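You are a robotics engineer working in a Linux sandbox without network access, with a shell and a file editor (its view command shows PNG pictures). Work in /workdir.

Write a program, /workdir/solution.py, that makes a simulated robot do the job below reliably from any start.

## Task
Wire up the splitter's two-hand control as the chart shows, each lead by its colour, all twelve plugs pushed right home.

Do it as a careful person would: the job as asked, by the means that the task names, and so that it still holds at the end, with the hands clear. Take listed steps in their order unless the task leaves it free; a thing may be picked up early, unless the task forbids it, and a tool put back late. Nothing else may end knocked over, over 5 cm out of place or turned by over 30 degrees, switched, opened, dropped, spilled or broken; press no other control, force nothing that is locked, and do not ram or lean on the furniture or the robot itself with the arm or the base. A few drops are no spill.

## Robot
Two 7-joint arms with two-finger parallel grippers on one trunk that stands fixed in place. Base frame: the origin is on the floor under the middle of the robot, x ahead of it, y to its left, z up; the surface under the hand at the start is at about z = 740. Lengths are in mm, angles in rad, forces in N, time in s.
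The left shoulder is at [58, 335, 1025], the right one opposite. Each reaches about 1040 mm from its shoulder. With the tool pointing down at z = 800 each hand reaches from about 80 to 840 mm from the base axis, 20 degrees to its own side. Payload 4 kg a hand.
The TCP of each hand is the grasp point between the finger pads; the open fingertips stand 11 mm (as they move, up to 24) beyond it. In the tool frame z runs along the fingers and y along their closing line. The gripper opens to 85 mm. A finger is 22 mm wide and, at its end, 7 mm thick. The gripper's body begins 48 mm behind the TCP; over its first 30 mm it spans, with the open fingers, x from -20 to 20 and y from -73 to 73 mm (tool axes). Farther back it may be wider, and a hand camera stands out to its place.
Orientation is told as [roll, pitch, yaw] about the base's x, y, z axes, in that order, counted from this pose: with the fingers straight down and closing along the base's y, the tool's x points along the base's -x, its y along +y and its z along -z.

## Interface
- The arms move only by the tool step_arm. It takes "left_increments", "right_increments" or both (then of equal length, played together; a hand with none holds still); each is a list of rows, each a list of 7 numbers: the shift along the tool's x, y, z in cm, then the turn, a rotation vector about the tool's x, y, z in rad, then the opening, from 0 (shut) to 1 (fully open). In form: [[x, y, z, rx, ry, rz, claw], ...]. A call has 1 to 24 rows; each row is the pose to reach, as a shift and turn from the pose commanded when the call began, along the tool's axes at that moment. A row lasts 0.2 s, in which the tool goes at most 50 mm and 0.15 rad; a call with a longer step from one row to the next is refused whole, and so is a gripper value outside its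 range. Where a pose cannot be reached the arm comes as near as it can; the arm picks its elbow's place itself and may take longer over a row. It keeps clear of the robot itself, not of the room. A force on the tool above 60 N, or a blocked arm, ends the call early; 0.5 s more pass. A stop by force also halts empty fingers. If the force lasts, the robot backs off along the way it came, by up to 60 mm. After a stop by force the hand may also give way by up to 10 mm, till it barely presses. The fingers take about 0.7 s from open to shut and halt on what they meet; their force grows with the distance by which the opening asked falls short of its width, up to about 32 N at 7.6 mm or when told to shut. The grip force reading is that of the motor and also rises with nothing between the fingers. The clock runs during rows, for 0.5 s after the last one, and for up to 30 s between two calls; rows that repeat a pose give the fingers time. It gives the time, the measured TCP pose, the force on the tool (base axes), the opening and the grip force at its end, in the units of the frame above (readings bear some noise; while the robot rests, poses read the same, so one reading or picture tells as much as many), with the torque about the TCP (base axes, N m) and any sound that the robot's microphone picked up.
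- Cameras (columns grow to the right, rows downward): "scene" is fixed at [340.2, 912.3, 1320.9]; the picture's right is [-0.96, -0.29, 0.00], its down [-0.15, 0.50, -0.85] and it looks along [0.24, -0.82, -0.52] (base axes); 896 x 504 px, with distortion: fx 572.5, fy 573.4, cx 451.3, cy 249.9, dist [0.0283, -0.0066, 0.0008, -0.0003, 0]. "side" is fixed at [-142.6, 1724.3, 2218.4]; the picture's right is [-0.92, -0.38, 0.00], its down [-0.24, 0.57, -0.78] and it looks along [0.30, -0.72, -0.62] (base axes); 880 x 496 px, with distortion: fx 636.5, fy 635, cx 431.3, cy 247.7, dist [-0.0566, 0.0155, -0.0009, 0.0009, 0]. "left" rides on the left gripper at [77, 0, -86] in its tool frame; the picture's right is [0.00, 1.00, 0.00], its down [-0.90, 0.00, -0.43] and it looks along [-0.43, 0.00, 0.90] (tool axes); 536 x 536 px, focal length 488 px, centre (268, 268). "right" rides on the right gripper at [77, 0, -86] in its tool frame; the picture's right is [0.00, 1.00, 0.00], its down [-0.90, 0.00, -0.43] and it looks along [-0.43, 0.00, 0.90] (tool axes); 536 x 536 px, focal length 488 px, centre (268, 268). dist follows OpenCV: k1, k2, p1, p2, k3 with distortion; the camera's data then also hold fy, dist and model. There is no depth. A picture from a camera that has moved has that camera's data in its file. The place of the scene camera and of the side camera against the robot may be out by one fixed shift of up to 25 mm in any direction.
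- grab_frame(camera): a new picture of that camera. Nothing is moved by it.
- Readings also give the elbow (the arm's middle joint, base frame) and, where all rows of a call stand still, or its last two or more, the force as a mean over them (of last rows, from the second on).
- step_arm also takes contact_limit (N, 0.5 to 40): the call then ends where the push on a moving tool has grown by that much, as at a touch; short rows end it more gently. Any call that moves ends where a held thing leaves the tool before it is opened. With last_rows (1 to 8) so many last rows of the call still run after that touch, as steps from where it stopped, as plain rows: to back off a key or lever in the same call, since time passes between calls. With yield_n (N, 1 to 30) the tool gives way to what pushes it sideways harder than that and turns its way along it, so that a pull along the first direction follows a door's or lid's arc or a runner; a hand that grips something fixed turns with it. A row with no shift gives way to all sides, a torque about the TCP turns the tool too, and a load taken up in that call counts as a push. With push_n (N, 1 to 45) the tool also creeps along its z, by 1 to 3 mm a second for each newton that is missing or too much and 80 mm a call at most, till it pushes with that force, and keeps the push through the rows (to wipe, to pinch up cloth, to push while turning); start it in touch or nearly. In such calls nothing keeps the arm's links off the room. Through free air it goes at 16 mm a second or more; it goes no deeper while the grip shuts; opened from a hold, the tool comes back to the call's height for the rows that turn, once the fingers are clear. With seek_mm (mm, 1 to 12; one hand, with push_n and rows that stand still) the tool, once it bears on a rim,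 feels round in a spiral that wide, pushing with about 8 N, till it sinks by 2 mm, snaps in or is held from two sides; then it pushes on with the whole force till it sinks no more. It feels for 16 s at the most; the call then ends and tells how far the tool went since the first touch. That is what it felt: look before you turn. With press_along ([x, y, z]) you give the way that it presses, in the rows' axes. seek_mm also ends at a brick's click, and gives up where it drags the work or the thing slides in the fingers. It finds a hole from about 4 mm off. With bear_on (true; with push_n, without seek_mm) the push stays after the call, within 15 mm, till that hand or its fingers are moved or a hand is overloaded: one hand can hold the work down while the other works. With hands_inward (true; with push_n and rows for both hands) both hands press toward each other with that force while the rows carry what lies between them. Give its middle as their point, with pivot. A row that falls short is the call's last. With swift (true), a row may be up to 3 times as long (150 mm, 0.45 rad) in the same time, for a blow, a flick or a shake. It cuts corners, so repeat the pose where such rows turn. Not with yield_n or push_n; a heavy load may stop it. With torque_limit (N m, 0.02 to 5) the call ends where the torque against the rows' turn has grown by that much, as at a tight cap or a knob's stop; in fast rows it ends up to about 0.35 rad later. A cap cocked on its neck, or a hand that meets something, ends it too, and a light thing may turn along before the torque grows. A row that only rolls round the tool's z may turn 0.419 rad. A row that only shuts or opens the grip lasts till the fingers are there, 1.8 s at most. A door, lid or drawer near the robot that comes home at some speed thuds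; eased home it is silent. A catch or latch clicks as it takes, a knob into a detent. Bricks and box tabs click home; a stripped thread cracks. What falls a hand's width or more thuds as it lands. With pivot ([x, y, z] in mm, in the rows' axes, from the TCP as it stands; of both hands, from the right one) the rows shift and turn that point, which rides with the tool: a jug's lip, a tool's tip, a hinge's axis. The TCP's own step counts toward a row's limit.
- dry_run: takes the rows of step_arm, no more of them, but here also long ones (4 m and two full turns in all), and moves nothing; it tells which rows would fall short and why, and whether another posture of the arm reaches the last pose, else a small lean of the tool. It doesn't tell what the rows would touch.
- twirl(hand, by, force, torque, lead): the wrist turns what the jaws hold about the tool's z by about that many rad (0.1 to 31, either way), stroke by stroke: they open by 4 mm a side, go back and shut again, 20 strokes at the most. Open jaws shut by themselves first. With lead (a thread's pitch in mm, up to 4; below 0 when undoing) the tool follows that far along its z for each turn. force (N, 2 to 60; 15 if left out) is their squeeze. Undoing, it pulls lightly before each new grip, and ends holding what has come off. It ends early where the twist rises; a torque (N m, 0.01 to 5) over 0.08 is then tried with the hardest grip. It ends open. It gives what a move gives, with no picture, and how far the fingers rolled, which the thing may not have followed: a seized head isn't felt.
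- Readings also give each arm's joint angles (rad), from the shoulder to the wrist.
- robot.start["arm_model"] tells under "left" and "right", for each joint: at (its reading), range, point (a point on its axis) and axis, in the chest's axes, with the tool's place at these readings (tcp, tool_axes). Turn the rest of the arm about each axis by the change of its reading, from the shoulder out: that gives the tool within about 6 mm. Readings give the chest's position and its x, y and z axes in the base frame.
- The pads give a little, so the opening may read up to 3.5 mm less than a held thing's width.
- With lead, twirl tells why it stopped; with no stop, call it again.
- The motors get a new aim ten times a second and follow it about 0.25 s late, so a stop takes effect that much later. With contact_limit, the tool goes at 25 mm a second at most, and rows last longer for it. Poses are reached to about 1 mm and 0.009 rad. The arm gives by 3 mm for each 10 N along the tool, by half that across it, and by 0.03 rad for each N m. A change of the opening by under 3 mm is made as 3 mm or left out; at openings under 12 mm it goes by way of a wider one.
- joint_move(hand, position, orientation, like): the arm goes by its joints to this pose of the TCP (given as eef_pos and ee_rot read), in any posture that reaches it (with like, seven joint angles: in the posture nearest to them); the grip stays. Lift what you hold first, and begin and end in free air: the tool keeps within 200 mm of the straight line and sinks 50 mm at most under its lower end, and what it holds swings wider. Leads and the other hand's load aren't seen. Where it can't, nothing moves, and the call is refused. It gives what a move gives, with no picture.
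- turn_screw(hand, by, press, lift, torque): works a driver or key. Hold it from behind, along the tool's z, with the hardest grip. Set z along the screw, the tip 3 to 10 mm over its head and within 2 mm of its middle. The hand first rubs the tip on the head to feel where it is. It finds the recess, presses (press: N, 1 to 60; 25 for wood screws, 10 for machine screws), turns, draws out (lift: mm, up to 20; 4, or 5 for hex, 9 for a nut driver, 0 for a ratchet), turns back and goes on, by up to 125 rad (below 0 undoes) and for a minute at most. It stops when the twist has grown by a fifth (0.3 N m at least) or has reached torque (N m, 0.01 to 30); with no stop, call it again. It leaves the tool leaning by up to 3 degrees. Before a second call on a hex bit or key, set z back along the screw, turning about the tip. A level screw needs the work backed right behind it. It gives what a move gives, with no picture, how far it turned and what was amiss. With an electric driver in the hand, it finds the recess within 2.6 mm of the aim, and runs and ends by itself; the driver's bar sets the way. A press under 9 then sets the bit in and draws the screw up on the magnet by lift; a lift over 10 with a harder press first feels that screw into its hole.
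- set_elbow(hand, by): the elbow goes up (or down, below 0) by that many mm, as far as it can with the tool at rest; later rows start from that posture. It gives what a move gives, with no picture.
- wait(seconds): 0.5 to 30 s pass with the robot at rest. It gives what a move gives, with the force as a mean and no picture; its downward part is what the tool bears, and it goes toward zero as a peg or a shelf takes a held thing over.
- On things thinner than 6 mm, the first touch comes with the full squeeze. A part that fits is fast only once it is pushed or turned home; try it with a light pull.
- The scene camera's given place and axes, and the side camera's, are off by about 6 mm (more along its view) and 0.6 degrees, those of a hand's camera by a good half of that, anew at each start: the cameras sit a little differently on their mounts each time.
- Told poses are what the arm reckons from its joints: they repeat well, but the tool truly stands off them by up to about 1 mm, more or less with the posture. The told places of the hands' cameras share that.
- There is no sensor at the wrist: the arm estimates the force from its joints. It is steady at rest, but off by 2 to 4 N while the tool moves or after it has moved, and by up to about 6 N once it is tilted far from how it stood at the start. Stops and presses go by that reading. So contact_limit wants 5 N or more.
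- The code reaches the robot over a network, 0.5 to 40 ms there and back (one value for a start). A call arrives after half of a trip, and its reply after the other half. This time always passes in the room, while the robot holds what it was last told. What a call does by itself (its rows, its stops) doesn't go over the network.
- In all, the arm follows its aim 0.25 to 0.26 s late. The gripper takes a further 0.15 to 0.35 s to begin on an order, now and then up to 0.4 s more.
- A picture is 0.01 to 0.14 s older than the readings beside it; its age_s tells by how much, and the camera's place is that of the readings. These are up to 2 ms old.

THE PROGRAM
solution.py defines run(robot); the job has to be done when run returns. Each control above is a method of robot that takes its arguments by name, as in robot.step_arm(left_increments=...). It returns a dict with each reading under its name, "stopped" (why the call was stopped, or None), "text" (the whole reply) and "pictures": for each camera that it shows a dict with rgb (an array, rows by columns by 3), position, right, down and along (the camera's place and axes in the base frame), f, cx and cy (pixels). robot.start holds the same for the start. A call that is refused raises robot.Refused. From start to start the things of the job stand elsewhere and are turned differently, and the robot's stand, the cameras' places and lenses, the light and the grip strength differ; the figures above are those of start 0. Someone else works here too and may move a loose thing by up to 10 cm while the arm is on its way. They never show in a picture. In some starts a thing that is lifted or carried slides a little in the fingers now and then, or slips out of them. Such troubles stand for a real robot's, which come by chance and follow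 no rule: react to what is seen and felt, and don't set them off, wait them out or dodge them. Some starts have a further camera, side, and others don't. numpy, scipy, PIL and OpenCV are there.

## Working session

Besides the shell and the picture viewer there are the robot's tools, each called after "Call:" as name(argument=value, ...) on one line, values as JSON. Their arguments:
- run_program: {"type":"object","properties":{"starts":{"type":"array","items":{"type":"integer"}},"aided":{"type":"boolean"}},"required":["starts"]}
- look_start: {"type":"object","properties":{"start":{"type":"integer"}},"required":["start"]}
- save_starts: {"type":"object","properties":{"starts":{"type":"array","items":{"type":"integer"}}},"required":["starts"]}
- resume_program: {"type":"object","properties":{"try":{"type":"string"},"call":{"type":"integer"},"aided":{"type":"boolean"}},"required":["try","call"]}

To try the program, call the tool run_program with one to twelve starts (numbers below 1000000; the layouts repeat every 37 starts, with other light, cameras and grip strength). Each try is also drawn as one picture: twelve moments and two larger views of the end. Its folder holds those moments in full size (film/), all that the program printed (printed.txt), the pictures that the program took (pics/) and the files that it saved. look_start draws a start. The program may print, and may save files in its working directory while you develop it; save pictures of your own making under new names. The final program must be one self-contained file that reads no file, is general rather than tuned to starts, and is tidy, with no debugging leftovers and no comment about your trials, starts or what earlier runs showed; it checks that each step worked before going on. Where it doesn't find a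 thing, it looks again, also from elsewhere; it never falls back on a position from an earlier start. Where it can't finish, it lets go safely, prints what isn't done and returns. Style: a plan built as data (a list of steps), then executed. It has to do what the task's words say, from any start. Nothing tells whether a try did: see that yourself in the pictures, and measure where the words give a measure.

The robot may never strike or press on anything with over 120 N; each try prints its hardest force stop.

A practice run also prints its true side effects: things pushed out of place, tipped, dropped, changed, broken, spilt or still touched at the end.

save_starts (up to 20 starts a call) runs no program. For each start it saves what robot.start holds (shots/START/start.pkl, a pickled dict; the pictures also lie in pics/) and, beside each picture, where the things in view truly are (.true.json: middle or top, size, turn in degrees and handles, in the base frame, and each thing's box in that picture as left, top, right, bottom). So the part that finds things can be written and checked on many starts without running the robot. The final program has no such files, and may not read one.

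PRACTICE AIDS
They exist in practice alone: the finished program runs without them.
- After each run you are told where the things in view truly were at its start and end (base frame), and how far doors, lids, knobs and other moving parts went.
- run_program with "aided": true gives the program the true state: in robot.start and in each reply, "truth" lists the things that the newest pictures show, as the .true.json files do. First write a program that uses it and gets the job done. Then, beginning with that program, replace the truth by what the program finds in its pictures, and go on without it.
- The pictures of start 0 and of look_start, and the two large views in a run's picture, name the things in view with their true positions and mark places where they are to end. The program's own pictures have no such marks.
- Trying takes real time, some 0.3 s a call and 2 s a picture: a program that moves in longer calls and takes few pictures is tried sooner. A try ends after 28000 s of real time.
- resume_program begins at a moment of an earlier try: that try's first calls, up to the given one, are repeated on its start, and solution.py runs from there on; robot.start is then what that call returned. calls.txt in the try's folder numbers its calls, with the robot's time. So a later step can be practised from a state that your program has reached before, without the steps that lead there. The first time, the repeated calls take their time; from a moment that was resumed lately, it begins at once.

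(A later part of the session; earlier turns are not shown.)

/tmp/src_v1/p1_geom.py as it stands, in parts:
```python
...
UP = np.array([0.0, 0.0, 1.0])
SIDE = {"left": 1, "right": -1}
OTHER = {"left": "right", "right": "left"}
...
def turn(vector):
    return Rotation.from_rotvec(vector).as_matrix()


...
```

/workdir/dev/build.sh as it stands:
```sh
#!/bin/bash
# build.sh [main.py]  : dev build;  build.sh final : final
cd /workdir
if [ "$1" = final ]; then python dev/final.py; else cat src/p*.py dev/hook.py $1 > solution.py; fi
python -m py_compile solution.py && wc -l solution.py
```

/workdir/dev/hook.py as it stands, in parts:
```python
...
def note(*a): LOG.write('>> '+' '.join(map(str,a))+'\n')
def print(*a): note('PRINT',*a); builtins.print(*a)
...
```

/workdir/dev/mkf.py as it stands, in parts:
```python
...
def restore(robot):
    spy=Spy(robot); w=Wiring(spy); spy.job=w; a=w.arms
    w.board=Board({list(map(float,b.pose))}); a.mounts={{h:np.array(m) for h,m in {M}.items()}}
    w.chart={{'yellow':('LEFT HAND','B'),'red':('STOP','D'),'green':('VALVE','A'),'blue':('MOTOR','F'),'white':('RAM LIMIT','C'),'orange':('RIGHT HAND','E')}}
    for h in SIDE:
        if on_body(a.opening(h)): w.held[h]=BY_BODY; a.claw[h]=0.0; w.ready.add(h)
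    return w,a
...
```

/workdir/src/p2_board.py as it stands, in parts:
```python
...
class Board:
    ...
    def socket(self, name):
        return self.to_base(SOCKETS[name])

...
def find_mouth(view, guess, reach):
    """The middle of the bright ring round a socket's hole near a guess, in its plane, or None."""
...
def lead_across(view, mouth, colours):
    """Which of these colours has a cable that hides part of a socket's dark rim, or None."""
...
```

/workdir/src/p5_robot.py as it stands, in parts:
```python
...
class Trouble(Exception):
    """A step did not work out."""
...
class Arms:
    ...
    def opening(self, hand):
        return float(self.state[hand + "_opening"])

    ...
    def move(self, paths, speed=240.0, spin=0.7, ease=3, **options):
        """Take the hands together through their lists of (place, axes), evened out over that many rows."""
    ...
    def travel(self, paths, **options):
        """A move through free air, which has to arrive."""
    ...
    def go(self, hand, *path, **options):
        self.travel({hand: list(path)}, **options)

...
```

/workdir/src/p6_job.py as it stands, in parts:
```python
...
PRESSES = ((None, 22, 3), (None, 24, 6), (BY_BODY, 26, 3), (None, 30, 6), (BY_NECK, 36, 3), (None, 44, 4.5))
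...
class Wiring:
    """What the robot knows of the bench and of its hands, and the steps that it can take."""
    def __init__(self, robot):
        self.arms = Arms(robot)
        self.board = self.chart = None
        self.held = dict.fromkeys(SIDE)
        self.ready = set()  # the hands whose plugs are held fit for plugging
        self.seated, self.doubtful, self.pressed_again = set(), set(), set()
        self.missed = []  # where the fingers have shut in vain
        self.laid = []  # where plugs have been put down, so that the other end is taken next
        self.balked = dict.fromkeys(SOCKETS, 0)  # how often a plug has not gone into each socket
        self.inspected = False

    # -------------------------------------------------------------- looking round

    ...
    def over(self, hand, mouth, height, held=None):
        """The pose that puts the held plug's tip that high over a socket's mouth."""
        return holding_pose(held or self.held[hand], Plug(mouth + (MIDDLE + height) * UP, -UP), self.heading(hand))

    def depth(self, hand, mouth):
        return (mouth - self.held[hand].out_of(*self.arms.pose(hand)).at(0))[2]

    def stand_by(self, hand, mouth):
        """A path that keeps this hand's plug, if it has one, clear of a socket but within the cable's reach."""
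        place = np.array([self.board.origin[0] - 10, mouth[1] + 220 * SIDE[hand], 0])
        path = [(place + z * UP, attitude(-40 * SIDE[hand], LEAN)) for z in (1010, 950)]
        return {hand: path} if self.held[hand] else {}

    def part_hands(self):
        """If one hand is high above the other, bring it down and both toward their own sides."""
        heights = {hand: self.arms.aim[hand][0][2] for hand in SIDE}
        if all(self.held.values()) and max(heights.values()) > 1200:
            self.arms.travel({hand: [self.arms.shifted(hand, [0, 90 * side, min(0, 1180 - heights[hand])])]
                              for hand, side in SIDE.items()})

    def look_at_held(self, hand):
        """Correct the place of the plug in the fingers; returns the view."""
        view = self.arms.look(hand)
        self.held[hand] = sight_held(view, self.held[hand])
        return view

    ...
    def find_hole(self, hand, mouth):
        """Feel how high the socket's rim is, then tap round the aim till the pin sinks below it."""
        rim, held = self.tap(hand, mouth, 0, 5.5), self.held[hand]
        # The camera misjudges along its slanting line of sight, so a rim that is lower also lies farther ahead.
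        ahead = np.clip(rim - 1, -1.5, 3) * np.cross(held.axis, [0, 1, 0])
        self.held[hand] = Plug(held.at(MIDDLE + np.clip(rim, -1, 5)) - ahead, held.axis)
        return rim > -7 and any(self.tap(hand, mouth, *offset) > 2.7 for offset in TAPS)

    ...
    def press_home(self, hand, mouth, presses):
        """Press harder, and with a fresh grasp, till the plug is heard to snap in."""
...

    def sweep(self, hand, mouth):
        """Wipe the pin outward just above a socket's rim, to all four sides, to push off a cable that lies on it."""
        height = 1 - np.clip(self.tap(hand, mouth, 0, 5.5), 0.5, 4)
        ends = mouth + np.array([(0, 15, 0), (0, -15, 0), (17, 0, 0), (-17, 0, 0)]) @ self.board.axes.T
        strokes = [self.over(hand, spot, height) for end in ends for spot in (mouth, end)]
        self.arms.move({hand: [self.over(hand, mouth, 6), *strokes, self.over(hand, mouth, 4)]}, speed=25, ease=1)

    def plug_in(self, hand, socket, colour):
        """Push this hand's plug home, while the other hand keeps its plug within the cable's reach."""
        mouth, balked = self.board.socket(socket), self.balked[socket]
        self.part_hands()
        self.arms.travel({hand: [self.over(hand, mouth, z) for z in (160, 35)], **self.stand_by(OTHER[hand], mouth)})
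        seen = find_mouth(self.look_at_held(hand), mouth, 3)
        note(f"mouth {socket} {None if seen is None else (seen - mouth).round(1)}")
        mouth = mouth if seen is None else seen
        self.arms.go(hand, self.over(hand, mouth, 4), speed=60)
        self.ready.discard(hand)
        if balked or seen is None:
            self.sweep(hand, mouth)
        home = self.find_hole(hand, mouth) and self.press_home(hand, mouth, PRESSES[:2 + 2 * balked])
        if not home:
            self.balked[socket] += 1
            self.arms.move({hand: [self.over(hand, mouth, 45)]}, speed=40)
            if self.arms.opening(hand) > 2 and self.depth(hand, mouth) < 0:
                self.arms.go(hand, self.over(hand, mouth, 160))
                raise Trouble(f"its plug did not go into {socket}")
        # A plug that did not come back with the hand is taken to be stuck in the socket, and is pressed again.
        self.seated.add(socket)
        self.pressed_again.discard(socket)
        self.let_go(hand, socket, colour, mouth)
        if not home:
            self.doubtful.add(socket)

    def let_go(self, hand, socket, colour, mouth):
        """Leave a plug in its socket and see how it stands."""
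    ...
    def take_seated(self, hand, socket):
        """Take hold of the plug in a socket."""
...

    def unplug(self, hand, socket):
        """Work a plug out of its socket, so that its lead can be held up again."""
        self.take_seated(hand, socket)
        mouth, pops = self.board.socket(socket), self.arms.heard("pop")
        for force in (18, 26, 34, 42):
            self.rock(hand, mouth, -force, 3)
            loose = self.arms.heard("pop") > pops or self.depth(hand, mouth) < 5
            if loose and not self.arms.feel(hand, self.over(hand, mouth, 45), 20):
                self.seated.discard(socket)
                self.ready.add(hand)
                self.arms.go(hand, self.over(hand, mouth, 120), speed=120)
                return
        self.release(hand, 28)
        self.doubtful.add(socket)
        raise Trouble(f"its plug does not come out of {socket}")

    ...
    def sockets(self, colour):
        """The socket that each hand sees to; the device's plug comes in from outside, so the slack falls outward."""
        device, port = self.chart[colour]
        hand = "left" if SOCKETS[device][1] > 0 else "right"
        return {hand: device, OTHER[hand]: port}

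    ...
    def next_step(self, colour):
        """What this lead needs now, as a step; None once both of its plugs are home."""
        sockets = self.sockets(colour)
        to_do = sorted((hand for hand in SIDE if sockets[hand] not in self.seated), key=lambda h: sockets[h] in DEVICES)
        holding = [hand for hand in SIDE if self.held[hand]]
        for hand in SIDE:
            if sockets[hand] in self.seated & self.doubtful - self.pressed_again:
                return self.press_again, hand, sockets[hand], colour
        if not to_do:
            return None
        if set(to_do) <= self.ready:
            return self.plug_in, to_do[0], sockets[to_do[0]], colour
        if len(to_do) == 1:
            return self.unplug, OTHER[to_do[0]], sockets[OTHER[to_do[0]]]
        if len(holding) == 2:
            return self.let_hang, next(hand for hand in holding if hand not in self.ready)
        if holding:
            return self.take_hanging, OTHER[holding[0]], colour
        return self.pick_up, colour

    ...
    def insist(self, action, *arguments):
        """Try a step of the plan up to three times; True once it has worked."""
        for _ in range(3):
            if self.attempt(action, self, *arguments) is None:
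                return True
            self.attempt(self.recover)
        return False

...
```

```bash
cd /workdir; cat src/p2_board.py src/p5_robot.py; cat dev/b5.py; cat dev/mkf.py dev/mkx.py
```

```text
# ------------------------------------------------------------------ seeing the board


class Board:
    """The mounting plate, with its origin on the bench under the middle of the devices' sockets."""

    def __init__(self, pose):
        self.pose = np.array(pose, float)
        self.origin, self.axes = self.pose[:3], turn([0, 0, self.pose[3]])
        self.heading = np.degrees(self.pose[3])

    def to_base(self, local):
        return self.origin + np.asarray(local, float) @ self.axes.T

    def to_local(self, points):
        return (points - self.origin) @ self.axes

    def socket(self, name):
        return self.to_base(SOCKETS[name])

    def height(self, points, margin=0.0):
        """The z of the bench or of the housing at these places."""
        local = self.to_local(points)
        top = np.zeros(local.shape[:-1])
        for front, back, half, height in HOUSINGS:
            over = ((local[..., 0] > front - margin) & (local[..., 0] < back + margin)
                    & (np.abs(local[..., 1]) < half + margin))
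            top = np.maximum(top, over * height)
        return top + self.origin[2]


def find_board(views):
    """The board's rough pose from the pattern of its dark sockets and two coloured boxes, or None."""
    low, high, step = (300, -500), (950, 500), 2.0
    r = radii(8, step)
    inner, outer = r <= 8.5, (r > 12) & (r <= 16)
    spot = (outer / outer.sum() - inner / inner.sum()).astype(np.float32)

    def merged(z, feature):
        grid = plane_grid(low, high, TABLE_Z + z, step)
        return np.max([feature(v, v.project(grid)) * v.sees(grid, 15) for v in views], 0).astype(np.float32)

    def dark_spots(view, pixels):
        flat = np.log(sample(cv2.GaussianBlur(view.gray(), (0, 0), 1), pixels) + 0.03)
        return np.clip(cv2.filter2D(flat, -1, spot), 0, 1)

    rows = {z: merged(z, dark_spots) for z in {s[2] for s in SOCKETS.values()}}
    cues = [(rows[s[2]], s) for s in SOCKETS.values()]
    for name, colour in (("STOP", "yellow"), ("MOTOR", "blue")):
        box = merged(40, lambda view, pixels: cv2.blur(sample(view.mask(colour), pixels), (31, 31)))
        cues.append((3 * box, SOCKETS[name] - [30, 0, 0]))
    best = (0, None)
    for yaw in np.radians(np.arange(-30, 30.1, 1)):
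        total = 0
        for image, offset in cues:
            dx, dy = (turn([0, 0, yaw]) @ offset)[:2] / step
            total = total + cv2.warpAffine(image, np.float32([[1, 0, -dy], [0, 1, -dx]]), image.shape[::-1])
        i, j = np.unravel_index(total.argmax(), total.shape)
        if total[i, j] > best[0]:
            best = (total[i, j], [low[0] + i * step, low[1] + j * step, TABLE_Z, yaw])
    return Board(best[1]) if best[0] > 7 else None


def find_mouth(view, guess, reach):
    """The middle of the bright ring round a socket's hole near a guess, in its plane, or None."""
    step, half = 0.25, 34
    if not view.sees(guess, 25):
        return None
    span = reach + half * step
    grid = plane_grid(guess - span, guess + span, guess[2], step)
    flat = np.sqrt(sample(view.gray(), view.project(grid)))
    r = radii(half, step)
    blur = max(0.45, 0.9 * np.linalg.norm(guess - view.position) / view.f)
    ring = np.exp(-0.5 * ((r - 4.9) / blur) ** 2) + 0.25 * ramp(r, 4.4, 5.4)
    match = cv2.matchTemplate(flat, ring.astype(np.float32), cv2.TM_CCOEFF_NORMED, mask=(r < 8).astype(np.float32))
    match = np.nan_to_num(match, posinf=0)
    i, j = np.unravel_index(match.argmax(), match.shape)
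    return grid[i + half, j + half] if match[i, j] > 0.55 else None


def lead_across(view, mouth, colours):
    """Which of these colours has a cable that hides part of a socket's dark rim, or None."""
    disc = view.project(plane_grid(mouth - 7, mouth + 7.1, mouth[2], 0.5)[radii(14, 0.5) < 7])
    broad = cv2.morphologyEx(view.rgb.min(-1), cv2.MORPH_OPEN, np.ones((7, 7)))
    masks = {colour: view.mask(colour) for colour in HUES} | {"white": ramp(broad / np.median(view.gray()), 0.6, 0.9)}
    cover, colour = max(((sample(masks[colour], disc).mean(), colour) for colour in colours), default=(0, None))
    return colour if cover > 0.06 else None


def find_fingers(views):
    """Points of a hand's open fingers, and their pixels in the first of its views."""
    place, axes = views[0].hand_pose
    edges = place + np.linspace(FINGER_EDGES[:, 0], FINGER_EDGES[:, 1], 6) @ axes.T
    brightest = cv2.GaussianBlur(np.sqrt(np.max([view.gray() for view in views], 0)), (0, 0), 1.2)
    slopes = np.dstack([cv2.Sobel(brightest, -1, *order) for order in ((1, 0), (0, 1))])
    outward = unit(views[0].project(edges[-1]) - views[0].project(edges[0]))[:, ::-1] * [1, -1]
    best = np.zeros(3)
    for step, half in ((0.6, (16, 16, 15)), (0.12, (6, 6, 8))):
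        grid = np.array(list(product(*(range(-n, n + 1) for n in half)))) * step * [1, 1, 2]
        shifts = best + grid @ views[0].axes.T
        contrast = (sample(slopes, views[0].project(edges + shifts[:, None, None])) * outward).sum(-1)
        best = shifts[np.sqrt(contrast.clip(0)).mean((1, 2)).argmax()]
    return edges[0], views[0].project(edges[0] + best)


def fit_board(views, board):
    """Fit the board's pose and both cameras' mounts to the sockets and the fingers; None if too few sockets show."""
    by_hand = [[view for view in views if view.hand == hand] for hand in SIDE]
    fingers = [(own[0], *find_fingers(own)) for own in by_hand]
    spread = np.tile([2.5, 2.5, 6, 0.005, 0.005, 0.005], 2)
    state = np.r_[board.pose, np.zeros(12)]

    def apply(state):
        mounts = {"left": state[4:10], "right": state[10:16]}
        for view in views:
            view.place(mounts[view.hand])
        return Board(state[:4]), mounts

    def misses(state):
        board, _ = apply(state)
        sockets = [(view, board.socket(name), pixel) for view, name, pixel in seen]
        return np.vstack([view.project(points) - pixels for view, points, pixels in sockets + fingers]).ravel()

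    for reach in (16, 6, 3):
        board, _ = apply(state)
        found = [(view, name, find_mouth(view, board.socket(name), reach)) for view in views for name in SOCKETS]
        seen = [(view, name, view.project(mouth)) for view, name, mouth in found if mouth is not None]
        if min(sum(view.hand == hand for view, _, _ in seen) for hand in SIDE) < 10:
            return None
        state = least_squares(lambda s: np.r_[misses(s) / 1.5, s[4:] / spread, (s[2] - TABLE_Z) / 0.1], state,
                              loss="soft_l1", x_scale=np.r_[1, 1, 1, 0.003, spread]).x
    return apply(state) if np.median(np.abs(misses(state))) < 2 else None


# ------------------------------------------------------------------ moving the arms


class Trouble(Exception):
    """A step did not work out."""


class Stopped(Trouble):
    """A move was ended early by a force, a blocked arm or a lost hold."""


class PutOff(Trouble):
    """A lead cannot be taken as things lie; the others are seen to first."""


class Arms:
    """Both arms, moved by poses in the base frame."""

    ROW_TIME, MOST_ROWS, FULL_OPENING = 0.2, 24, 85.0

    def __init__(self, robot):
        self.robot = robot
        self.state = dict(robot.start)
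        self.aim = {hand: self.pose(hand) for hand in SIDE}
        self.claw = {hand: min(1.0, self.opening(hand) / self.FULL_OPENING) for hand in SIDE}
        self.mounts = {hand: np.zeros(6) for hand in SIDE}
        self.sounds = []

    def pose(self, hand):
        return np.array(self.state[hand + "_eef_pos"], float), from_angles(self.state[hand + "_ee_rot"])

    def opening(self, hand):
        return float(self.state[hand + "_opening"])

    def joints(self, hand):
        return np.array(self.state[hand + "_joint angles"], float)

    def wound_up(self, hand):
        """Whether the arm is near a joint's limit or has its elbow turned inward."""
        swing, spread, _, elbow, _, _, roll = self.joints(hand)
        return swing > 0.7 or spread < 0.2 or elbow > 2.4 or abs(roll) > 2.8

    def call(self, control, **arguments):
        try:
            reply = getattr(self.robot, control)(**arguments)
        except self.robot.Refused as refusal:
            raise Trouble(f"{control} was refused: {refusal}") from refusal
        self.state.update({"heard": None}, **reply)  # dev
        self.state.update(reply)
        if reply.get("heard"):
            self.sounds.append(str(reply["heard"]))
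        return reply

    def heard(self, word):
        """How often that sound has been heard."""
        return sum(word in sound for sound in self.sounds)

    def wait(self, seconds):
        self.call("wait", seconds=seconds)

    def look(self, hand):
        picture = self.robot.grab_frame(camera=hand)["pictures"][hand]
        return View(hand, self.pose(hand), picture, self.mounts[hand])

    def rows(self, hand, poses):
        place, axes = self.aim[hand]
        return [[*map(float, axes.T @ (p - place) / 10), *map(float, turn_between(axes, r)), self.claw[hand]]
                for p, r in poses]

    def reaches(self, hand, *path):
        reply = self.robot.dry_run(**{hand + "_increments": self.rows(hand, path)})
        return not any("fall short" in key for key in reply)

    def play(self, poses, **options):
        """Send each hand through its poses, one a row; returns why it was stopped, or None."""
        for first in range(0, len(next(iter(poses.values()))), self.MOST_ROWS):
            part = {hand: row[first:first + self.MOST_ROWS] for hand, row in poses.items()}
            reply = self.call("step_arm", **{h + "_increments": self.rows(h, p) for h, p in part.items()}, **options)
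            for hand in part:
                self.aim[hand] = self.pose(hand) if reply["stopped"] else part[hand][-1]
            if reply["stopped"]:
                return reply["stopped"]
        return None

    def move(self, paths, speed=240.0, spin=0.7, ease=3, **options):
        """Take the hands together through their lists of (place, axes), evened out over that many rows."""
        legs = max(len(path) for path in paths.values())
        paths = {h: [self.aim[h], *path, *[path[-1]] * (legs - len(path))] for h, path in paths.items()}
        lasts = [max(max(np.linalg.norm(path[i + 1][0] - path[i][0]) / speed,
                         np.linalg.norm(turn_between(path[i][1], path[i + 1][1])) / spin, 1e-3)
                     for path in paths.values()) for i in range(legs)]
        marks = np.r_[0, np.cumsum(lasts)]
        count = int(np.ceil(marks[-1] / self.ROW_TIME))
        times = np.clip(np.arange(2 - ease, count + ease) / count, 0, 1) * marks[-1]
        poses = {}
        for hand, path in paths.items():
            places = make_interp_spline(marks, [place for place, _ in path], k=1)(times)
            turns = Slerp(marks, Rotation.from_matrix([axes for _, axes in path]))(times)
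            poses[hand] = [(places[i:i + ease].mean(0), turns[i:i + ease].mean().as_matrix())
                           for i in range(count + ease - 1)]
        return self.play(poses, **options)

    def travel(self, paths, **options):
        """A move through free air, which has to arrive."""
        stopped = self.move(paths, **options)
        short = [hand for hand in paths if np.linalg.norm(self.pose(hand)[0] - paths[hand][-1][0]) > 12
                 or np.linalg.norm(turn_between(self.pose(hand)[1], paths[hand][-1][1])) > 0.1]
        for hand in short:
            if np.linalg.norm(self.state[hand + "_wrist_force"]) < 12:
                self.aim[hand] = self.pose(hand)
        if stopped:
            raise Stopped(stopped)
        if short:
            raise Trouble(f"the {short[0]} hand fell short of its aim")

    def go(self, hand, *path, **options):
        self.travel({hand: list(path)}, **options)

    def feel(self, hand, pose, limit):
        """Go slowly to a pose; True if something in the way pushed back that hard."""
        return bool(self.move({hand: [pose]}, speed=25, ease=1, contact_limit=limit))

    def shifted(self, hand, shift):
        place, axes = self.aim[hand]
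        return place + shift, axes

    def set_opening(self, hand, opening):
        """The opening that the fingers take with the next move."""
        self.claw[hand] = float(opening) / self.FULL_OPENING

    def grip(self, hand, opening):
        self.set_opening(hand, opening)
        self.play({hand: [self.aim[hand]]})
        return self.opening(hand)

    def elbow_to(self, hand, z):
        self.call("set_elbow", hand=hand, by=float(z - self.state[hand + "_elbow"][2]))

    def swing_to(self, hand, place, axes, like, tries=4):
        """Go by the joints to a pose, in the posture nearest to the given one; ask again if no way is found."""
        angles = Rotation.from_matrix(axes @ np.diag([-1.0, 1.0, -1.0])).as_euler("xyz")
        try:
            self.call("joint_move", hand=hand, position=[*map(float, place)], orientation=[*map(float, angles)],
                      like=list(like))
        except Trouble:
            if tries == 1:
                raise
            self.swing_to(hand, place, axes, like, tries - 1)
        self.aim[hand] = self.pose(hand)

def trial(w,a,colour,other,socket,turns):
    w.put_down(colour); hand,device=next(iter(w.sockets(other).items())); mouth=w.board.socket(device); side=SIDE[hand]
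    def see():
        w.park(); front,centre=w.board.origin[:2]
        for v in w.look_from([front-60,140,965],-10,35,centre): pass
    a.robot.colour=other; see()
    for by in turns:
        w.take_seated(hand,device)
        place,axes=a.aim[hand]
        path=[(mouth+R@(place-mouth),R@axes) for R in (turn(np.radians(by*side*k/5)*UP) for k in range(1,6))]
        w.attempt(lambda:a.go(hand,*path,spin=0.4))
        w.let_go(hand,device,other,mouth); see()
# mkf.py RUN BODY : dev build that restores board and mounts of a final-build run (needs shots/START) and runs BODY
from lib import *
from PIL import Image
import subprocess
run='runs/'+sys.argv[1]; st=pickle.load(open(f'shots/{run.split("start")[1]}/start.pkl','rb'))
def cam(c): return np.array(c['position'],float),Rotation.from_matrix(np.column_stack([c[k] for k in('right','down','along')])).as_matrix()
def load(f):
    c=json.load(open(f)); c['rgb']=np.asarray(Image.open(f[:-5]+'.png').convert('RGB')); h='left' if 'left' in f.split('/')[-1] else 'right'
    p0,R0=cam(st['pictures'][h]); t0,A0=np.array(st[h+'_eef_pos']),from_angles(st[h+'_ee_rot']); p,R=cam(c); A=R@R0.T@A0
    return View(h,(p-A@A0.T@(p0-t0),A),c,np.zeros(6))
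fs=sorted((f for f in glob.glob(run+'/pics/*.json') if not f.split('/')[-1].startswith('000')),key=lambda f:int(f.split('/')[-1].split('_')[0]))
V=[load(f) for f in fs[:6]]; b,M=fit_board(V,find_board(V[:2])); print(b.pose,M)
M={h:list(map(float,m)) for h,m in M.items()}
if len(sys.argv)>2:
  open('/tmp/m_x.py','w').write(f'''
def restore(robot):
    spy=Spy(robot); w=Wiring(spy); spy.job=w; a=w.arms
    w.board=Board({list(map(float,b.pose))}); a.mounts={{h:np.array(m) for h,m in {M}.items()}}
    w.chart={{'yellow':('LEFT HAND','B'),'red':('STOP','D'),'green':('VALVE','A'),'blue':('MOTOR','F'),'white':('RAM LIMIT','C'),'orange':('RIGHT HAND','E')}}
    for h in SIDE:
        if on_body(a.opening(h)): w.held[h]=BY_BODY; a.claw[h]=0.0; w.ready.add(h)
    return w,a
'''+open(sys.argv[2]).read())
  subprocess.run(['dev/build.sh','/tmp/m_x.py'])
# mkx.py RUN PIC BODY : dev build that restores the job's state from a saved picture and runs BODY
import sys,pickle,glob,numpy as np,subprocess
run,n,body=sys.argv[1:4]; fs=sorted(glob.glob(f'runs/{run}/p*.pkl')); d=pickle.load(open([f for f in fs if int(f.split('/p')[-1][:4])<=int(n)][-1],'rb'))
M={}
for f in fs[10:]:
    e=pickle.load(open(f,'rb')); M[e['hand']]=list(map(float,e['mount']))
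    if len(M)==2: break
H={h:v and [list(map(float,x)) for x in v] for h,v in d['held'].items()}
open('/tmp/m_x.py','w').write(f'''
def restore(robot):
    spy=Spy(robot); w=Wiring(spy); spy.job=w; a=w.arms; spy.colour={d['colour']!r}
    w.board=Board({list(map(float,d['board']))}); a.mounts={{h:np.array(m) for h,m in {M}.items()}}
    w.chart={{'yellow':('LEFT HAND','B'),'red':('STOP','D'),'green':('VALVE','A'),'blue':('MOTOR','F'),'white':('RAM LIMIT','C'),'orange':('RIGHT HAND','E')}}
    w.seated={d['seated'] or set()}
    for h,v in {H}.items():
        if v: w.held[h]=Plug(*v); a.claw[h]=0.0; w.ready.add(h)
    return w,a
'''+open(body).read())
subprocess.run(['dev/build.sh','/tmp/m_x.py'])
```

```bash
cd /workdir; python - <<'E'
p='src/p6_job.py'; s=open(p).read()
a=s.index("    def sweep(self"); b=s.index("    def plug_in(self")
s=s[:a]+s[b:]
old=s[s.index("    def plug_in(self"):s.index("        # A plug that did not come back")]
new='''    def plug_in(self, hand, socket, colour):
        """Push this hand's plug home, while the other hand keeps its plug within the cable's reach."""
        mouth = self.board.socket(socket)
        self.part_hands()
        self.arms.travel({hand: [self.over(hand, mouth, z) for z in (160, 35)], **self.stand_by(OTHER[hand], mouth)})
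        view = self.look_at_held(hand)
        seen = find_mouth(view, mouth, 3)
        mouth = mouth if seen is None else seen
        across = lead_across(view, mouth, [other for other, ends in self.chart.items() if self.seated >= set(ends)])
        note(f"mouth {socket} {None if seen is None else (seen - self.board.socket(socket)).round(1)} {across}")
        # The harder presses come after a balk, and later still where they might crush a cable.
        presses = PRESSES[:2 + 2 * max(self.balked[socket] - 2 * bool(across), 0)]
        self.arms.go(hand, self.over(hand, mouth, 4), speed=60)
        self.ready.discard(hand)
        home = self.find_hole(hand, mouth) and self.press_home(hand, mouth, presses)
        if not home:
            self.balked[socket] += 1
            self.arms.move({hand: [self.over(hand, mouth, 45)]}, speed=40)
            if self.arms.opening(hand) > 2 and self.depth(hand, mouth) < 0:
                self.in_the_way = across
                self.arms.go(hand, self.over(hand, mouth, 160))
                raise Trouble(f"its plug did not go into {socket}")
'''
s=s.replace(old,new)
s=s.replace('''    def unplug(self, hand, socket):''','''    def make_way(self):
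        """Turn the device's plug of the lead that lies across a socket, which swings its cable aside."""
        colour, self.in_the_way = self.in_the_way, None
        (hand, device), _ = self.sockets(colour).items()
        mouth = self.board.socket(device)
        turns = [turn(np.radians(angle) * -SIDE[hand] * UP) for angle in range(11, 56, 11)]
        for _ in range(2):
            self.take_seated(hand, device)
            place, axes = self.arms.aim[hand]
            self.arms.move({hand: [(mouth + by @ (place - mouth), by @ axes) for by in turns]}, spin=0.4)
            self.let_go(hand, device, colour, mouth)

    def unplug(self, hand, socket):''')
s=s.replace('''        if not to_do:
            return None
        if set(to_do)''','''        if not to_do:
            return None
        if self.in_the_way:
            return (self.put_down, colour) if holding else (self.make_way,)
        if set(to_do)''')
s=s.replace('''        self.inspected = False

    # ----''','''        self.in_the_way = None  # the colour of a cable that has kept a plug out of its socket
        self.inspected = False

    # ----''',1)
open(p,'w').write(s)
E
cat > dev/b6.py <<'E'
def run(robot):
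    w,a=restore(robot); w.seated={'C','RAM LIMIT','D','STOP'}; a.robot.colour='green'
    w.insist(Wiring.wire,'green'); w.insist(Wiring.inspect); print(w.seated,w.doubtful)
E
cat dev/hook.py; sed -n 245,262p runs/047_start5003/calls.txt | cut -c1-200; python dev/mkf.py 047_start5003 dev/b6.py
```

```text
# ---- dev hook
import pickle, time, os, builtins, traceback
LOG=open('log.txt','a',buffering=1); T0=time.time()
def note(*a): LOG.write('>> '+' '.join(map(str,a))+'\n')
def print(*a): note('PRINT',*a); builtins.print(*a)
class Spy:
    def __init__(s,robot):
        s.r=robot; s.start=robot.start; s.Refused=robot.Refused; s.n=0; s.tag=''; s.last=dict(robot.start); s.truth=None; s.job=None; s.colour=''; s.prev=('','')
    def __getattr__(s,name):
        f=getattr(s.r,name)
        def g(**k):
            st=[x.name for x in traceback.extract_stack()[:-1]]; tag='/'.join([x for x in st[st.index('run')+1:] if x not in('run','look','call','play','move','travel','go','<listcomp>','<dictcomp>','<genexpr>','wire','g','wrap','attempt','insist')][-2:])
            try: o=f(**k)
            except Exception as e:
                s.n+=1; LOG.write(f'#{s.n} {tag} REFUSED {e}\n'); raise
            s.n+=1
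            if name=='grab_frame':
                c=k['camera']; s.truth=o.get('truth'); p=dict(o['pictures'][c]); j=s.job
                if 'still_view' in tag and getattr(s,'prev',('',''))[0]==tag and os.path.exists(s.prev[1]): os.remove(s.prev[1])
                s.prev=(tag,f'p{s.n:04d}_{c}.pkl'); p['rgb']=cv2.imencode('.png',np.asarray(p['rgb']))[1]
                pickle.dump({'cam':p,'hand':c,'st':{a:b for a,b in s.last.items() if a not in('pictures','truth','text','arm_model')},'truth':s.truth,'tag':tag,'colour':s.colour,'mount':j and j.arms.mounts.get(c),'board':j and j.board and j.board.pose,'held':j and {h:v and (v.middle,v.axis) for h,v in j.held.items()},'seated':j and set(j.seated)},open(s.prev[1],'wb'))
                tr=' '.join(f"{[round(x) for x in t['centre']]}t{t['tilt']}".replace(' ','') for t in s.truth or [] if t['name']==s.colour+' plug')
                ih=''
                for h in SIDE:
                    if j and j.held.get(h) and tr:
                        e=j.held[h].out_of(*j.arms.pose(h)); t=min((t for t in s.truth if t['name']==s.colour+' plug'),key=lambda t:np.linalg.norm(t['centre']-e.middle))
                        ih+=f" {h[0]}err{np.round(j.arms.pose(h)[1].T@(t['centre']-e.middle),1).tolist()}t{t['tilt']-np.degrees(np.arccos(abs(e.axis[2]))):+.0f}".replace(', ',',')
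                LOG.write(f'#{s.n} pic {c} {tag} {tr}{ih}\n')
            elif name!='dry_run':
                s.last.update(o); hs=[h for h in SIDE if h+'_increments' in k or k.get('hand')==h]
                LOG.write(f"#{s.n} {tag} t={o['time']:.0f}/{time.time()-T0:.0f} "+' | '.join(f"{h[0]} {np.round(o[h+'_eef_pos']).astype(int).tolist()} F{np.round(o[h+'_wrist_force']).astype(int).tolist()} op{o[h+'_opening']} j{np.round(o[h+'_joint angles'],1).tolist()} e{o[h+'_elbow'][2]:.0f}".replace(', ',',') for h in hs)+' '+(o['stopped'] or '')[:110]+' '+str(o.get('heard') or '')+'\n')
                if 'push_n' in k: LOG.write('   '+str([b for a,b in o.items() if 'first touch' in a])+'\n')
            return o
        return g
245 454.3 s grab_frame
246 456.5 s dry_run
247 459.0 s step_arm
248 459.0 s grab_frame
249 460.9 s step_arm
250 462.7 s step_arm
251 464.4 s step_arm
252 466.1 s step_arm
253 469.3 s step_arm
254 469.3 s grab_frame
255 470.9 s step_arm
256 472.7 s step_arm
257 474.4 s step_arm
258 477.4 s step_arm
259 478.1 s step_arm
260 482.6 s step_arm
261 483.3 s step_arm
262 485.9 s step_arm
1426 solution.py
[ 5.33180712e+02  5.01009501e+01  7.39958797e+02 -9.83931921e-04] {'left': array([ 1.55003854e+00, -2.40717643e-01,  3.66697308e+00, -1.46381865e-02,
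       -2.77305820e-03, -1.57252715e-03]), 'right': array([-4.09440510e+00, -4.54504477e-01, -2.85758898e-01,  4.40707978e-04,
        5.86852747e-03, -3.67768169e-03])}
```

Call:
resume_program(try="047_start5003", call=252)

```text
start 5003: the program ran to its end; ended at 775 s after 151 calls; force stops 0; side effects: none; picture: runs/059_start5003/film.png
truly, at the start (base frame, mm): green lead middle [576.0, 399.0, 744.0]; green plug middle [450.0, 418.0, 747.0], turned -90.0 degrees; green plug middle [450.0, 384.0, 747.0], turned -90.0 degrees; yellow lead middle [624.0, -337.0, 743.0]; yellow plug middle [498.0, -361.0, 747.0], turned -72.0 degrees; yellow plug middle [509.0, -393.0, 747.0], turned -72.0 degrees; white lead middle [601.0, 349.0, 744.0]; white plug middle [481.0, 334.0, 747.0], turned -73.0 degrees; white plug middle [478.0, 300.0, 747.0], turned -74.0 degrees; red lead middle [676.0, -200.0, 743.0]; red plug middle [549.0, -224.0, 747.0], turned -55.0 degrees; red plug middle [568.0, -252.0, 747.0], turned -55.0 degrees; orange lead middle [547.0, 557.0, 743.0]; orange plug middle [422.0, 531.0, 747.0], turned -71.0 degrees; orange plug middle [433.0, 499.0, 747.0], turned -71.0 degrees; blue lead middle [508.0, -310.0, 743.0]
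truly, at the end (base frame, mm): green lead middle [596.0, 174.0, 806.0]; green plug middle [649.0, 155.0, 812.0], turned -96.0 degrees; green plug middle [532.0, 89.0, 796.0], turned -52.0 degrees; yellow lead middle [622.0, -339.0, 743.0]; yellow plug middle [496.0, -364.0, 747.0], turned -74.0 degrees; yellow plug middle [508.0, -394.0, 747.0], turned -73.0 degrees; white lead middle [645.0, -39.0, 821.0]; white plug middle [649.0, 71.0, 812.0], turned -165.0 degrees; white plug middle [532.0, -67.0, 796.0], turned -23.0 degrees; red lead middle [623.0, 124.0, 822.0]; red plug middle [532.0, 167.0, 796.0], turned 95.0 degrees; red plug middle [649.0, 29.0, 812.0], turned -47.0 degrees; orange lead middle [547.0, 557.0, 743.0]; orange plug middle [422.0, 531.0, 747.0], turned -71.0 degrees; orange plug middle [433.0, 499.0, 747.0], turned -71.0 degrees; blue lead middle [508.0, -308.0, 743.0]
plug_in: its plug did not go into A.
{'RAM LIMIT', 'VALVE', 'STOP', 'C', 'A', 'D'} {'LEFT HAND', 'RIGHT HAND', 'B', 'MOTOR', 'F', 'E'}
```

```bash
cd /workdir; grep -E ">>" runs/059_start5003/log.txt | cut -c1-110 | head -70; grep -c . runs/059_start5003/log.txt
```

```text
>> held [ 0.81 -0.   -0.02] 1.13
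>> mouth A None red
>> tap 0 5.5 1.8
>> tap 0 0.2 5.7
>> rock 22 3 9.2 None
>> rock 24 6 10.1 None
>> PRINT plug_in: its plug did not go into A.
>> standing STOP [1.35 0.75]
>> standing STOP [1.47 1.75]
>> lying [ 597.3 -266.6  745.2] [ 0.85  0.52 -0.09] 2.18 0.4 True 28
>> hanging [463.6  39.4 984.8] [-0.07 -0.88 -0.47] 1.18
>> hanging [463.5  39.  984.6] [-0.08 -0.88 -0.47] 1.22 h-90 s28
>> hanging [479.   -9.3 986.2] [-0.14  0.46 -0.88] 1.34
>> hanging [479.5  -8.6 985.5] [-0.14  0.46 -0.88] 1.31 h90 s28
>> held [ 0.93  0.   -0.02] 0.92
>> mouth A [ 0.2 -0.2  0. ] None
>> tap 0 5.5 2.5
>> tap 0 0.2 5.3
>> rock 22 3 12.4 snap
>> rock 20 3 12.7 None
>> standing A [1.96 0.5 ]
>> held [ 1.02  1.   -0.  ] 0.82
>> mouth VALVE [-0.2  1.   0. ] None
>> tap 0 5.5 2.4
>> tap 0 0.2 0.7
>> tap 1.8 0.2 0.1
>> tap -1.8 0.2 5.7
>> rock 22 3 12.5 snap
>> rock 20 3 12.8 None
>> standing VALVE [1.85 0.25]
>> standing LEFT HAND [ 0.33 -3.  ]
>> standing B [0.34 1.  ]
>> standing STOP [2.01 0.25]
>> standing D [1.99 0.5 ]
>> standing VALVE [1.94 1.25]
>> standing A [1.88 0.25]
>> standing MOTOR [0.76 1.25]
>> standing F [0.31 0.75]
>> standing RAM LIMIT [ 1.6  -0.25]
>> standing C [1.46 0.25]
>> standing RIGHT HAND [0.33 3.25]
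>> standing E [0.45 1.25]
>> PRINT {'RAM LIMIT', 'VALVE', 'STOP', 'C', 'A', 'D'} {'LEFT HAND', 'RIGHT HAND', 'B', 'MOTOR', 'F', 'E'}
192
```

View /workdir/runs/059_start5003/film.png

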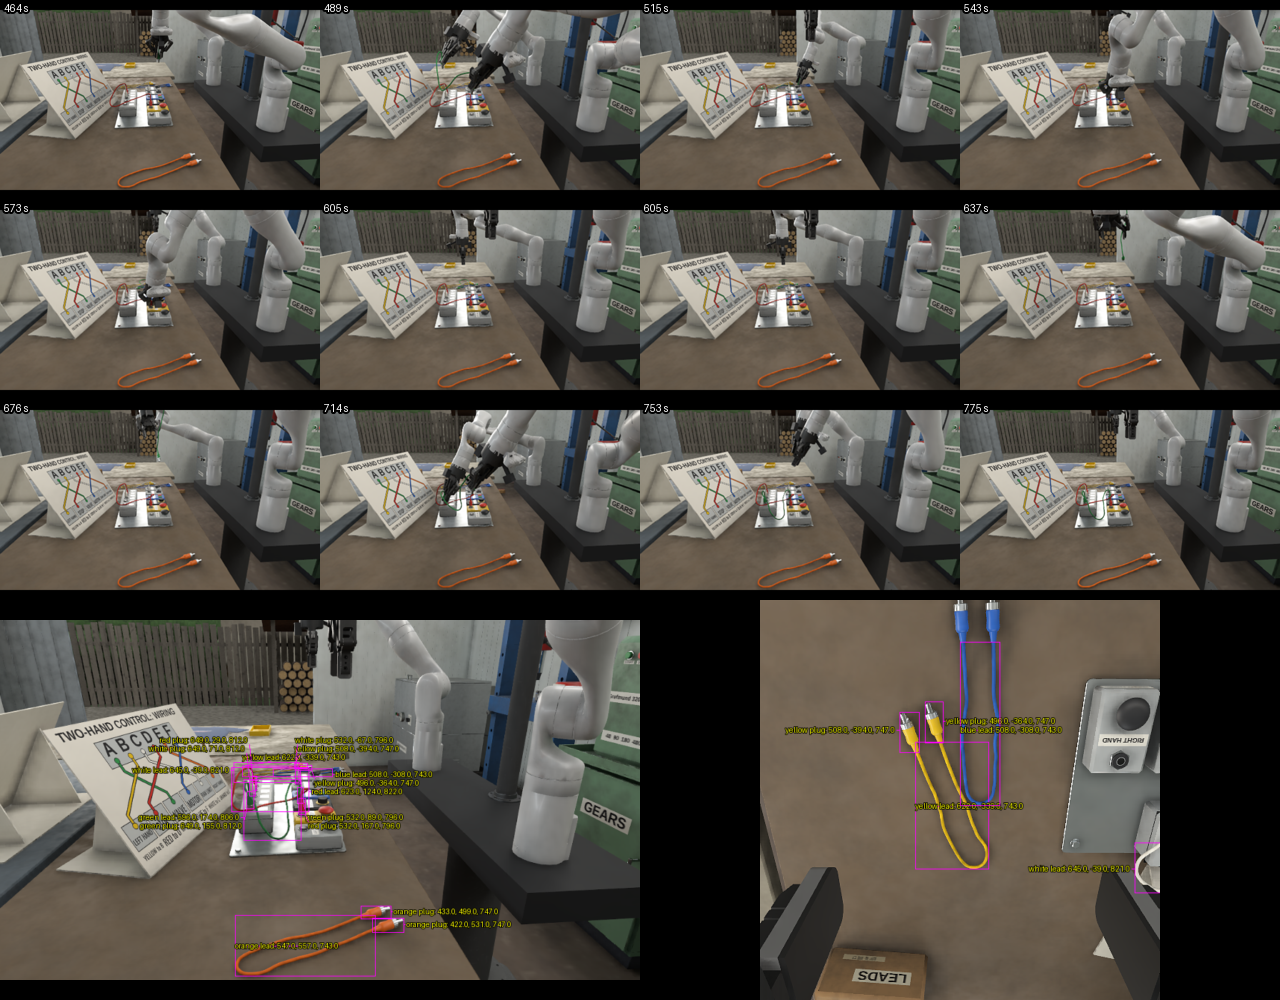

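```bash
cd /workdir; cat > dev/b7.py <<'E'
def run(robot):
    w,a=restore(robot); print(w.seated,w.held.keys(),w.ready)
    w.insist(Wiring.wire,'blue'); w.insist(Wiring.inspect); print(w.seated,w.doubtful&w.seated)
E
python dev/mkx.py 046_start4027 357 dev/b7.py; grep -n -E "^#35[0-9] " runs/046_start4027/log.txt | cut -c1-150
```

```text
1427 solution.py
404:#350 take_hanging t=632/1221 r [372,-24,983] F[4,0,-1] op60.5 j[0.4,0.6,-1.3,2.3,-1.5,-1.4,-2.0] e1378  
405:#351 pic right take_hanging 
407:#352 take_hanging t=634/1225 r [415,1,982] F[2,0,-1] op60.5 j[0.3,0.7,-1.2,2.2,-1.4,-1.4,-1.9] e1363  
408:#353 take_hanging/grip t=635/1227 r [415,1,982] F[2,0,-1] op14.8 j[0.3,0.7,-1.2,2.2,-1.4,-1.4,-1.9] e1363  
409:#354 take_hanging t=637/1232 r [424,-2,988] F[2,-1,-2] op14.8 j[-0.2,0.8,-1.7,1.9,-1.9,-1.1,-1.0] e1314  
410:#355 plug_in/part_hands t=639/1237 l [465,117,1180] F[0,0,2] op14.8 j[-0.9,1.0,-2.2,1.9,-2.1,-1.0,-0.3] e1245 | r [424,-93,987] F[3,-1,-2] op14.8 
411:#356 plug_in t=642/1246 l [637,-102,878] F[1,1,2] op14.8 j[0.2,1.1,-1.1,1.4,-1.6,-1.0,-1.2] e1227 | r [522,-326,950] F[2,0,-2] op14.4 j[-1.1,1.3,-
412:#357 pic left plug_in/look_at_held 
415:#358 plug_in t=643/1252 l [637,-102,848] F[0,0,2] op14.4 j[0.2,1.1,-1.1,1.4,-1.5,-0.9,-1.3] e1216  
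416:#359 find_hole/tap t=645/1259 l [642,-96,844] F[-1,2,12] op14.4 j[0.2,1.1,-1.0,1.4,-1.5,-0.9,-1.3] e1216  
```

Call:
resume_program(try="046_start4027", call=354)

```text
start 4027: the program ran to its end; ended at 1197 s after 268 calls; force stops 0; side effects: none; picture: runs/060_start4027/film.png
truly, at the start (base frame, mm): green lead middle [546.0, 350.0, 743.0]; green plug middle [420.0, 370.0, 747.0], turned -91.0 degrees; green plug middle [420.0, 336.0, 747.0], turned -91.0 degrees; yellow lead middle [641.0, -455.0, 743.0]; yellow plug middle [514.0, -469.0, 747.0], turned -76.0 degrees; yellow plug middle [522.0, -502.0, 747.0], turned -76.0 degrees; white lead middle [497.0, 257.0, 743.0]; white plug middle [381.0, 249.0, 747.0], turned -98.0 degrees; white plug middle [377.0, 215.0, 747.0], turned -98.0 degrees; red lead middle [559.0, -255.0, 744.0]; red plug middle [431.0, -240.0, 747.0], turned -81.0 degrees; red plug middle [436.0, -273.0, 747.0], turned -81.0 degrees; orange lead middle [616.0, 400.0, 743.0]; orange plug middle [508.0, 468.0, 747.0], turned -115.0 degrees; orange plug middle [494.0, 437.0, 747.0], turned -115.0 degrees; blue lead middle [579.0, -382.0, 743.0]
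truly, at the end (base frame, mm): green lead middle [611.0, 112.0, 805.0]; green plug middle [532.0, 39.0, 796.0], turned -165.0 degrees; green plug middle [649.0, 105.0, 812.0], turned -24.0 degrees; yellow lead middle [641.0, -455.0, 743.0]; yellow plug middle [514.0, -469.0, 747.0], turned -76.0 degrees; yellow plug middle [522.0, -502.0, 747.0], turned -76.0 degrees; white lead middle [617.0, -81.0, 836.0]; white plug middle [649.0, 21.0, 812.0], turned -102.0 degrees; white plug middle [532.0, -117.0, 796.0], turned -165.0 degrees; red lead middle [649.0, 77.0, 824.0]; red plug middle [532.0, 117.0, 796.0], turned -137.0 degrees; red plug middle [649.0, -21.0, 812.0], turned -50.0 degrees; orange lead middle [616.0, 401.0, 743.0]; orange plug middle [509.0, 468.0, 747.0], turned -112.0 degrees; orange plug middle [494.0, 437.0, 747.0], turned -115.0 degrees; blue lead middle [570.0, -116.0, 815.0]
{'A', 'C', 'STOP', 'D', 'VALVE', 'RAM LIMIT'} dict_keys(['left', 'right']) {'right', 'left'}
plug_in: its plug did not go into F.
plug_in: its plug did not go into F.
{'A', 'C', 'STOP', 'F', 'MOTOR', 'D', 'VALVE', 'RAM LIMIT'} set()
```

```bash
cd /workdir; grep -E ">>" runs/060_start4027/log.txt | cut -c1-110 | head -64; grep -n "pic .*plug_in/look_at_held" runs/060_start4027/log.txt; python dev/chk.py runs/060_*; cat dev/dp.py
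```

```text
>> PRINT {'A', 'C', 'STOP', 'D', 'VALVE', 'RAM LIMIT'} dict_keys(['left', 'right']) {'right', 'left'}
>> held [0.54 0.5  0.01] 1.00
>> mouth F None white
>> tap 0 5.5 3.1
>> tap 0 0.2 -0.2
>> tap 1.8 0.2 5.9
>> rock 22 3 9.0 None
>> rock 24 6 10.0 None
>> PRINT plug_in: its plug did not go into F.
>> standing RAM LIMIT [1.68 1.25]
>> standing RAM LIMIT [ 1.68 -0.75]
>> lying [639.7 289.2 745.8] [ 0.53  0.84 -0.07] 2.18 0.5 True 28
>> hanging [453.3 -32.  971.8] [ 0.1   0.74 -0.67] 1.14
>> hanging [453.9 -30.3 970.4] [ 0.11  0.74 -0.66] 1.16 h80 s28
>> hanging [481.    8.5 981. ] [-0.32 -0.46 -0.83] 1.49
>> hanging [481.1   8.1 980.6] [-0.33 -0.46 -0.82] 1.48 h-100 s28
>> held [0.9  0.46 0.  ] 0.92
>> mouth F None white
>> tap 0 5.5 3.3
>> tap 0 0.2 0.3
>> tap 1.8 0.2 0.1
>> tap -1.8 0.2 0.3
>> tap 0.9 1.7 6.0
>> rock 22 3 9.4 None
>> rock 24 6 10.4 None
>> PRINT plug_in: its plug did not go into F.
>> standing RAM LIMIT [1.56 1.25]
>> standing RAM LIMIT [1.39 1.  ]
>> lying [599.4 338.5 745.3] [ 0.8   0.6  -0.09] 2.16 0.6 True 28
>> hanging [453.8 -27.3 985. ] [ 0.37  0.8  -0.48] 1.17
>> hanging [453.6 -25.7 984. ] [ 0.3   0.82 -0.48] 1.15 h70 s28
>> hanging [483.2   5.7 979.8] [-0.23 -0.59 -0.78] 1.49
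>> hanging [483.5   4.6 978.7] [-0.23 -0.59 -0.78] 1.44 h-100 s28
>> held [-0.49  0.5   0.02] 0.91
>> mouth F [0.8 1.5 0. ] None
>> tap 0 5.5 2.9
>> tap 0 0.2 5.9
>> rock 22 3 12.6 snap
>> rock 20 3 12.9 None
>> standing F [2.02 0.75]
>> held [ 0.53 -0.    0.04] 0.92
>> mouth MOTOR [-0.8  0.2  0. ] None
>> tap 0 5.5 2.1
>> tap 0 0.2 5.7
>> rock 22 3 13.1 snap
>> rock 20 3 13.6 None
>> standing MOTOR [1.81 1.  ]
>> standing LEFT HAND [0.29 4.5 ]
>> standing B [0.29 1.  ]
>> standing STOP [1.98 1.25]
>> standing D [1.97 0.  ]
>> standing VALVE [1.95 2.  ]
>> standing A [1.95 0.75]
>> standing MOTOR [ 1.78 -0.25]
>> standing F [1.83 1.  ]
>> standing RAM LIMIT [ 1.12 -2.5 ]
>> standing C [ 1.35 -0.75]
>> standing RIGHT HAND [0.34 2.25]
>> standing E [0.33 5.5 ]
>> PRINT {'A', 'C', 'STOP', 'F', 'MOTOR', 'D', 'VALVE', 'RAM LIMIT'} set()
4:#3 pic left plug_in/look_at_held 
130:#116 pic left plug_in/look_at_held 
256:#227 pic left plug_in/look_at_held 
278:#242 pic right plug_in/look_at_held 
"""dp.py RUN N,N,... [cols size]: tile dev pictures by number"""
from lib import *
A=sorted(glob.glob(f"runs/{sys.argv[1]}/p*.pkl")); fs=[min(A,key=lambda f:abs(int(f.split("/p")[-1][:4])-int(n))) for n in sys.argv[2].split(",")]
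cols,size=(int(sys.argv[3]),int(sys.argv[4])) if len(sys.argv)>3 else (4,380)
tile([u8(LV(f)) for f in fs],cols,'view/t.png',size,[f.split('/')[-1][:-4] for f in fs])multiprocessing.pool.RemoteTraceback: 
"""
Traceback (most recent call last):
  File "/workdir/dev/chk.py", line 13, in one
    V=[load(f) for f in fs[:6]]; r=fit_board(V,find_board(V[:2]))
                                   ~~~~~~~~~^^^^^^^^^^^^^^^^^^^^^
  File "<string>", line 291, in fit_board
AttributeError: 'NoneType' object has no attribute 'pose'
"""

The above exception was the direct cause of the following exception:

Traceback (most recent call last):
  File "/workdir/dev/chk.py", line 32, in <module>
    with Pool(6) as p: R=p.map(one,sys.argv[1:])
                         ~~~~~^^^^^^^^^^^^^^^^^^
AttributeError: 'NoneType' object has no attribute 'pose'
```

```bash
cd /workdir; ls runs/060_start4027/*.pkl | sed 's/.*\///' | tr '\n' ' '; python dev/dp.py 060_start4027 3,116,227,262,263,264 3 480
```

```text
p0003_left.pkl p0037_right.pkl p0049_right.pkl p0056_left.pkl p0057_right.pkl p0059_left.pkl p0061_left.pkl p0076_right.pkl p0078_right.pkl p0080_right.pkl p0083_right.pkl p0103_left.pkl p0105_left.pkl p0107_left.pkl p0110_left.pkl p0116_left.pkl p0152_right.pkl p0164_right.pkl p0171_left.pkl p0172_right.pkl p0174_left.pkl p0176_left.pkl p0191_right.pkl p0193_right.pkl p0195_right.pkl p0198_right.pkl p0214_left.pkl p0216_left.pkl p0218_left.pkl p0221_left.pkl p0227_left.pkl p0237_left.pkl p0242_right.pkl p0252_right.pkl p0259_left.pkl p0260_right.pkl p0262_left.pkl p0263_right.pkl p0265_left.pkl p0266_right.pkl 
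```

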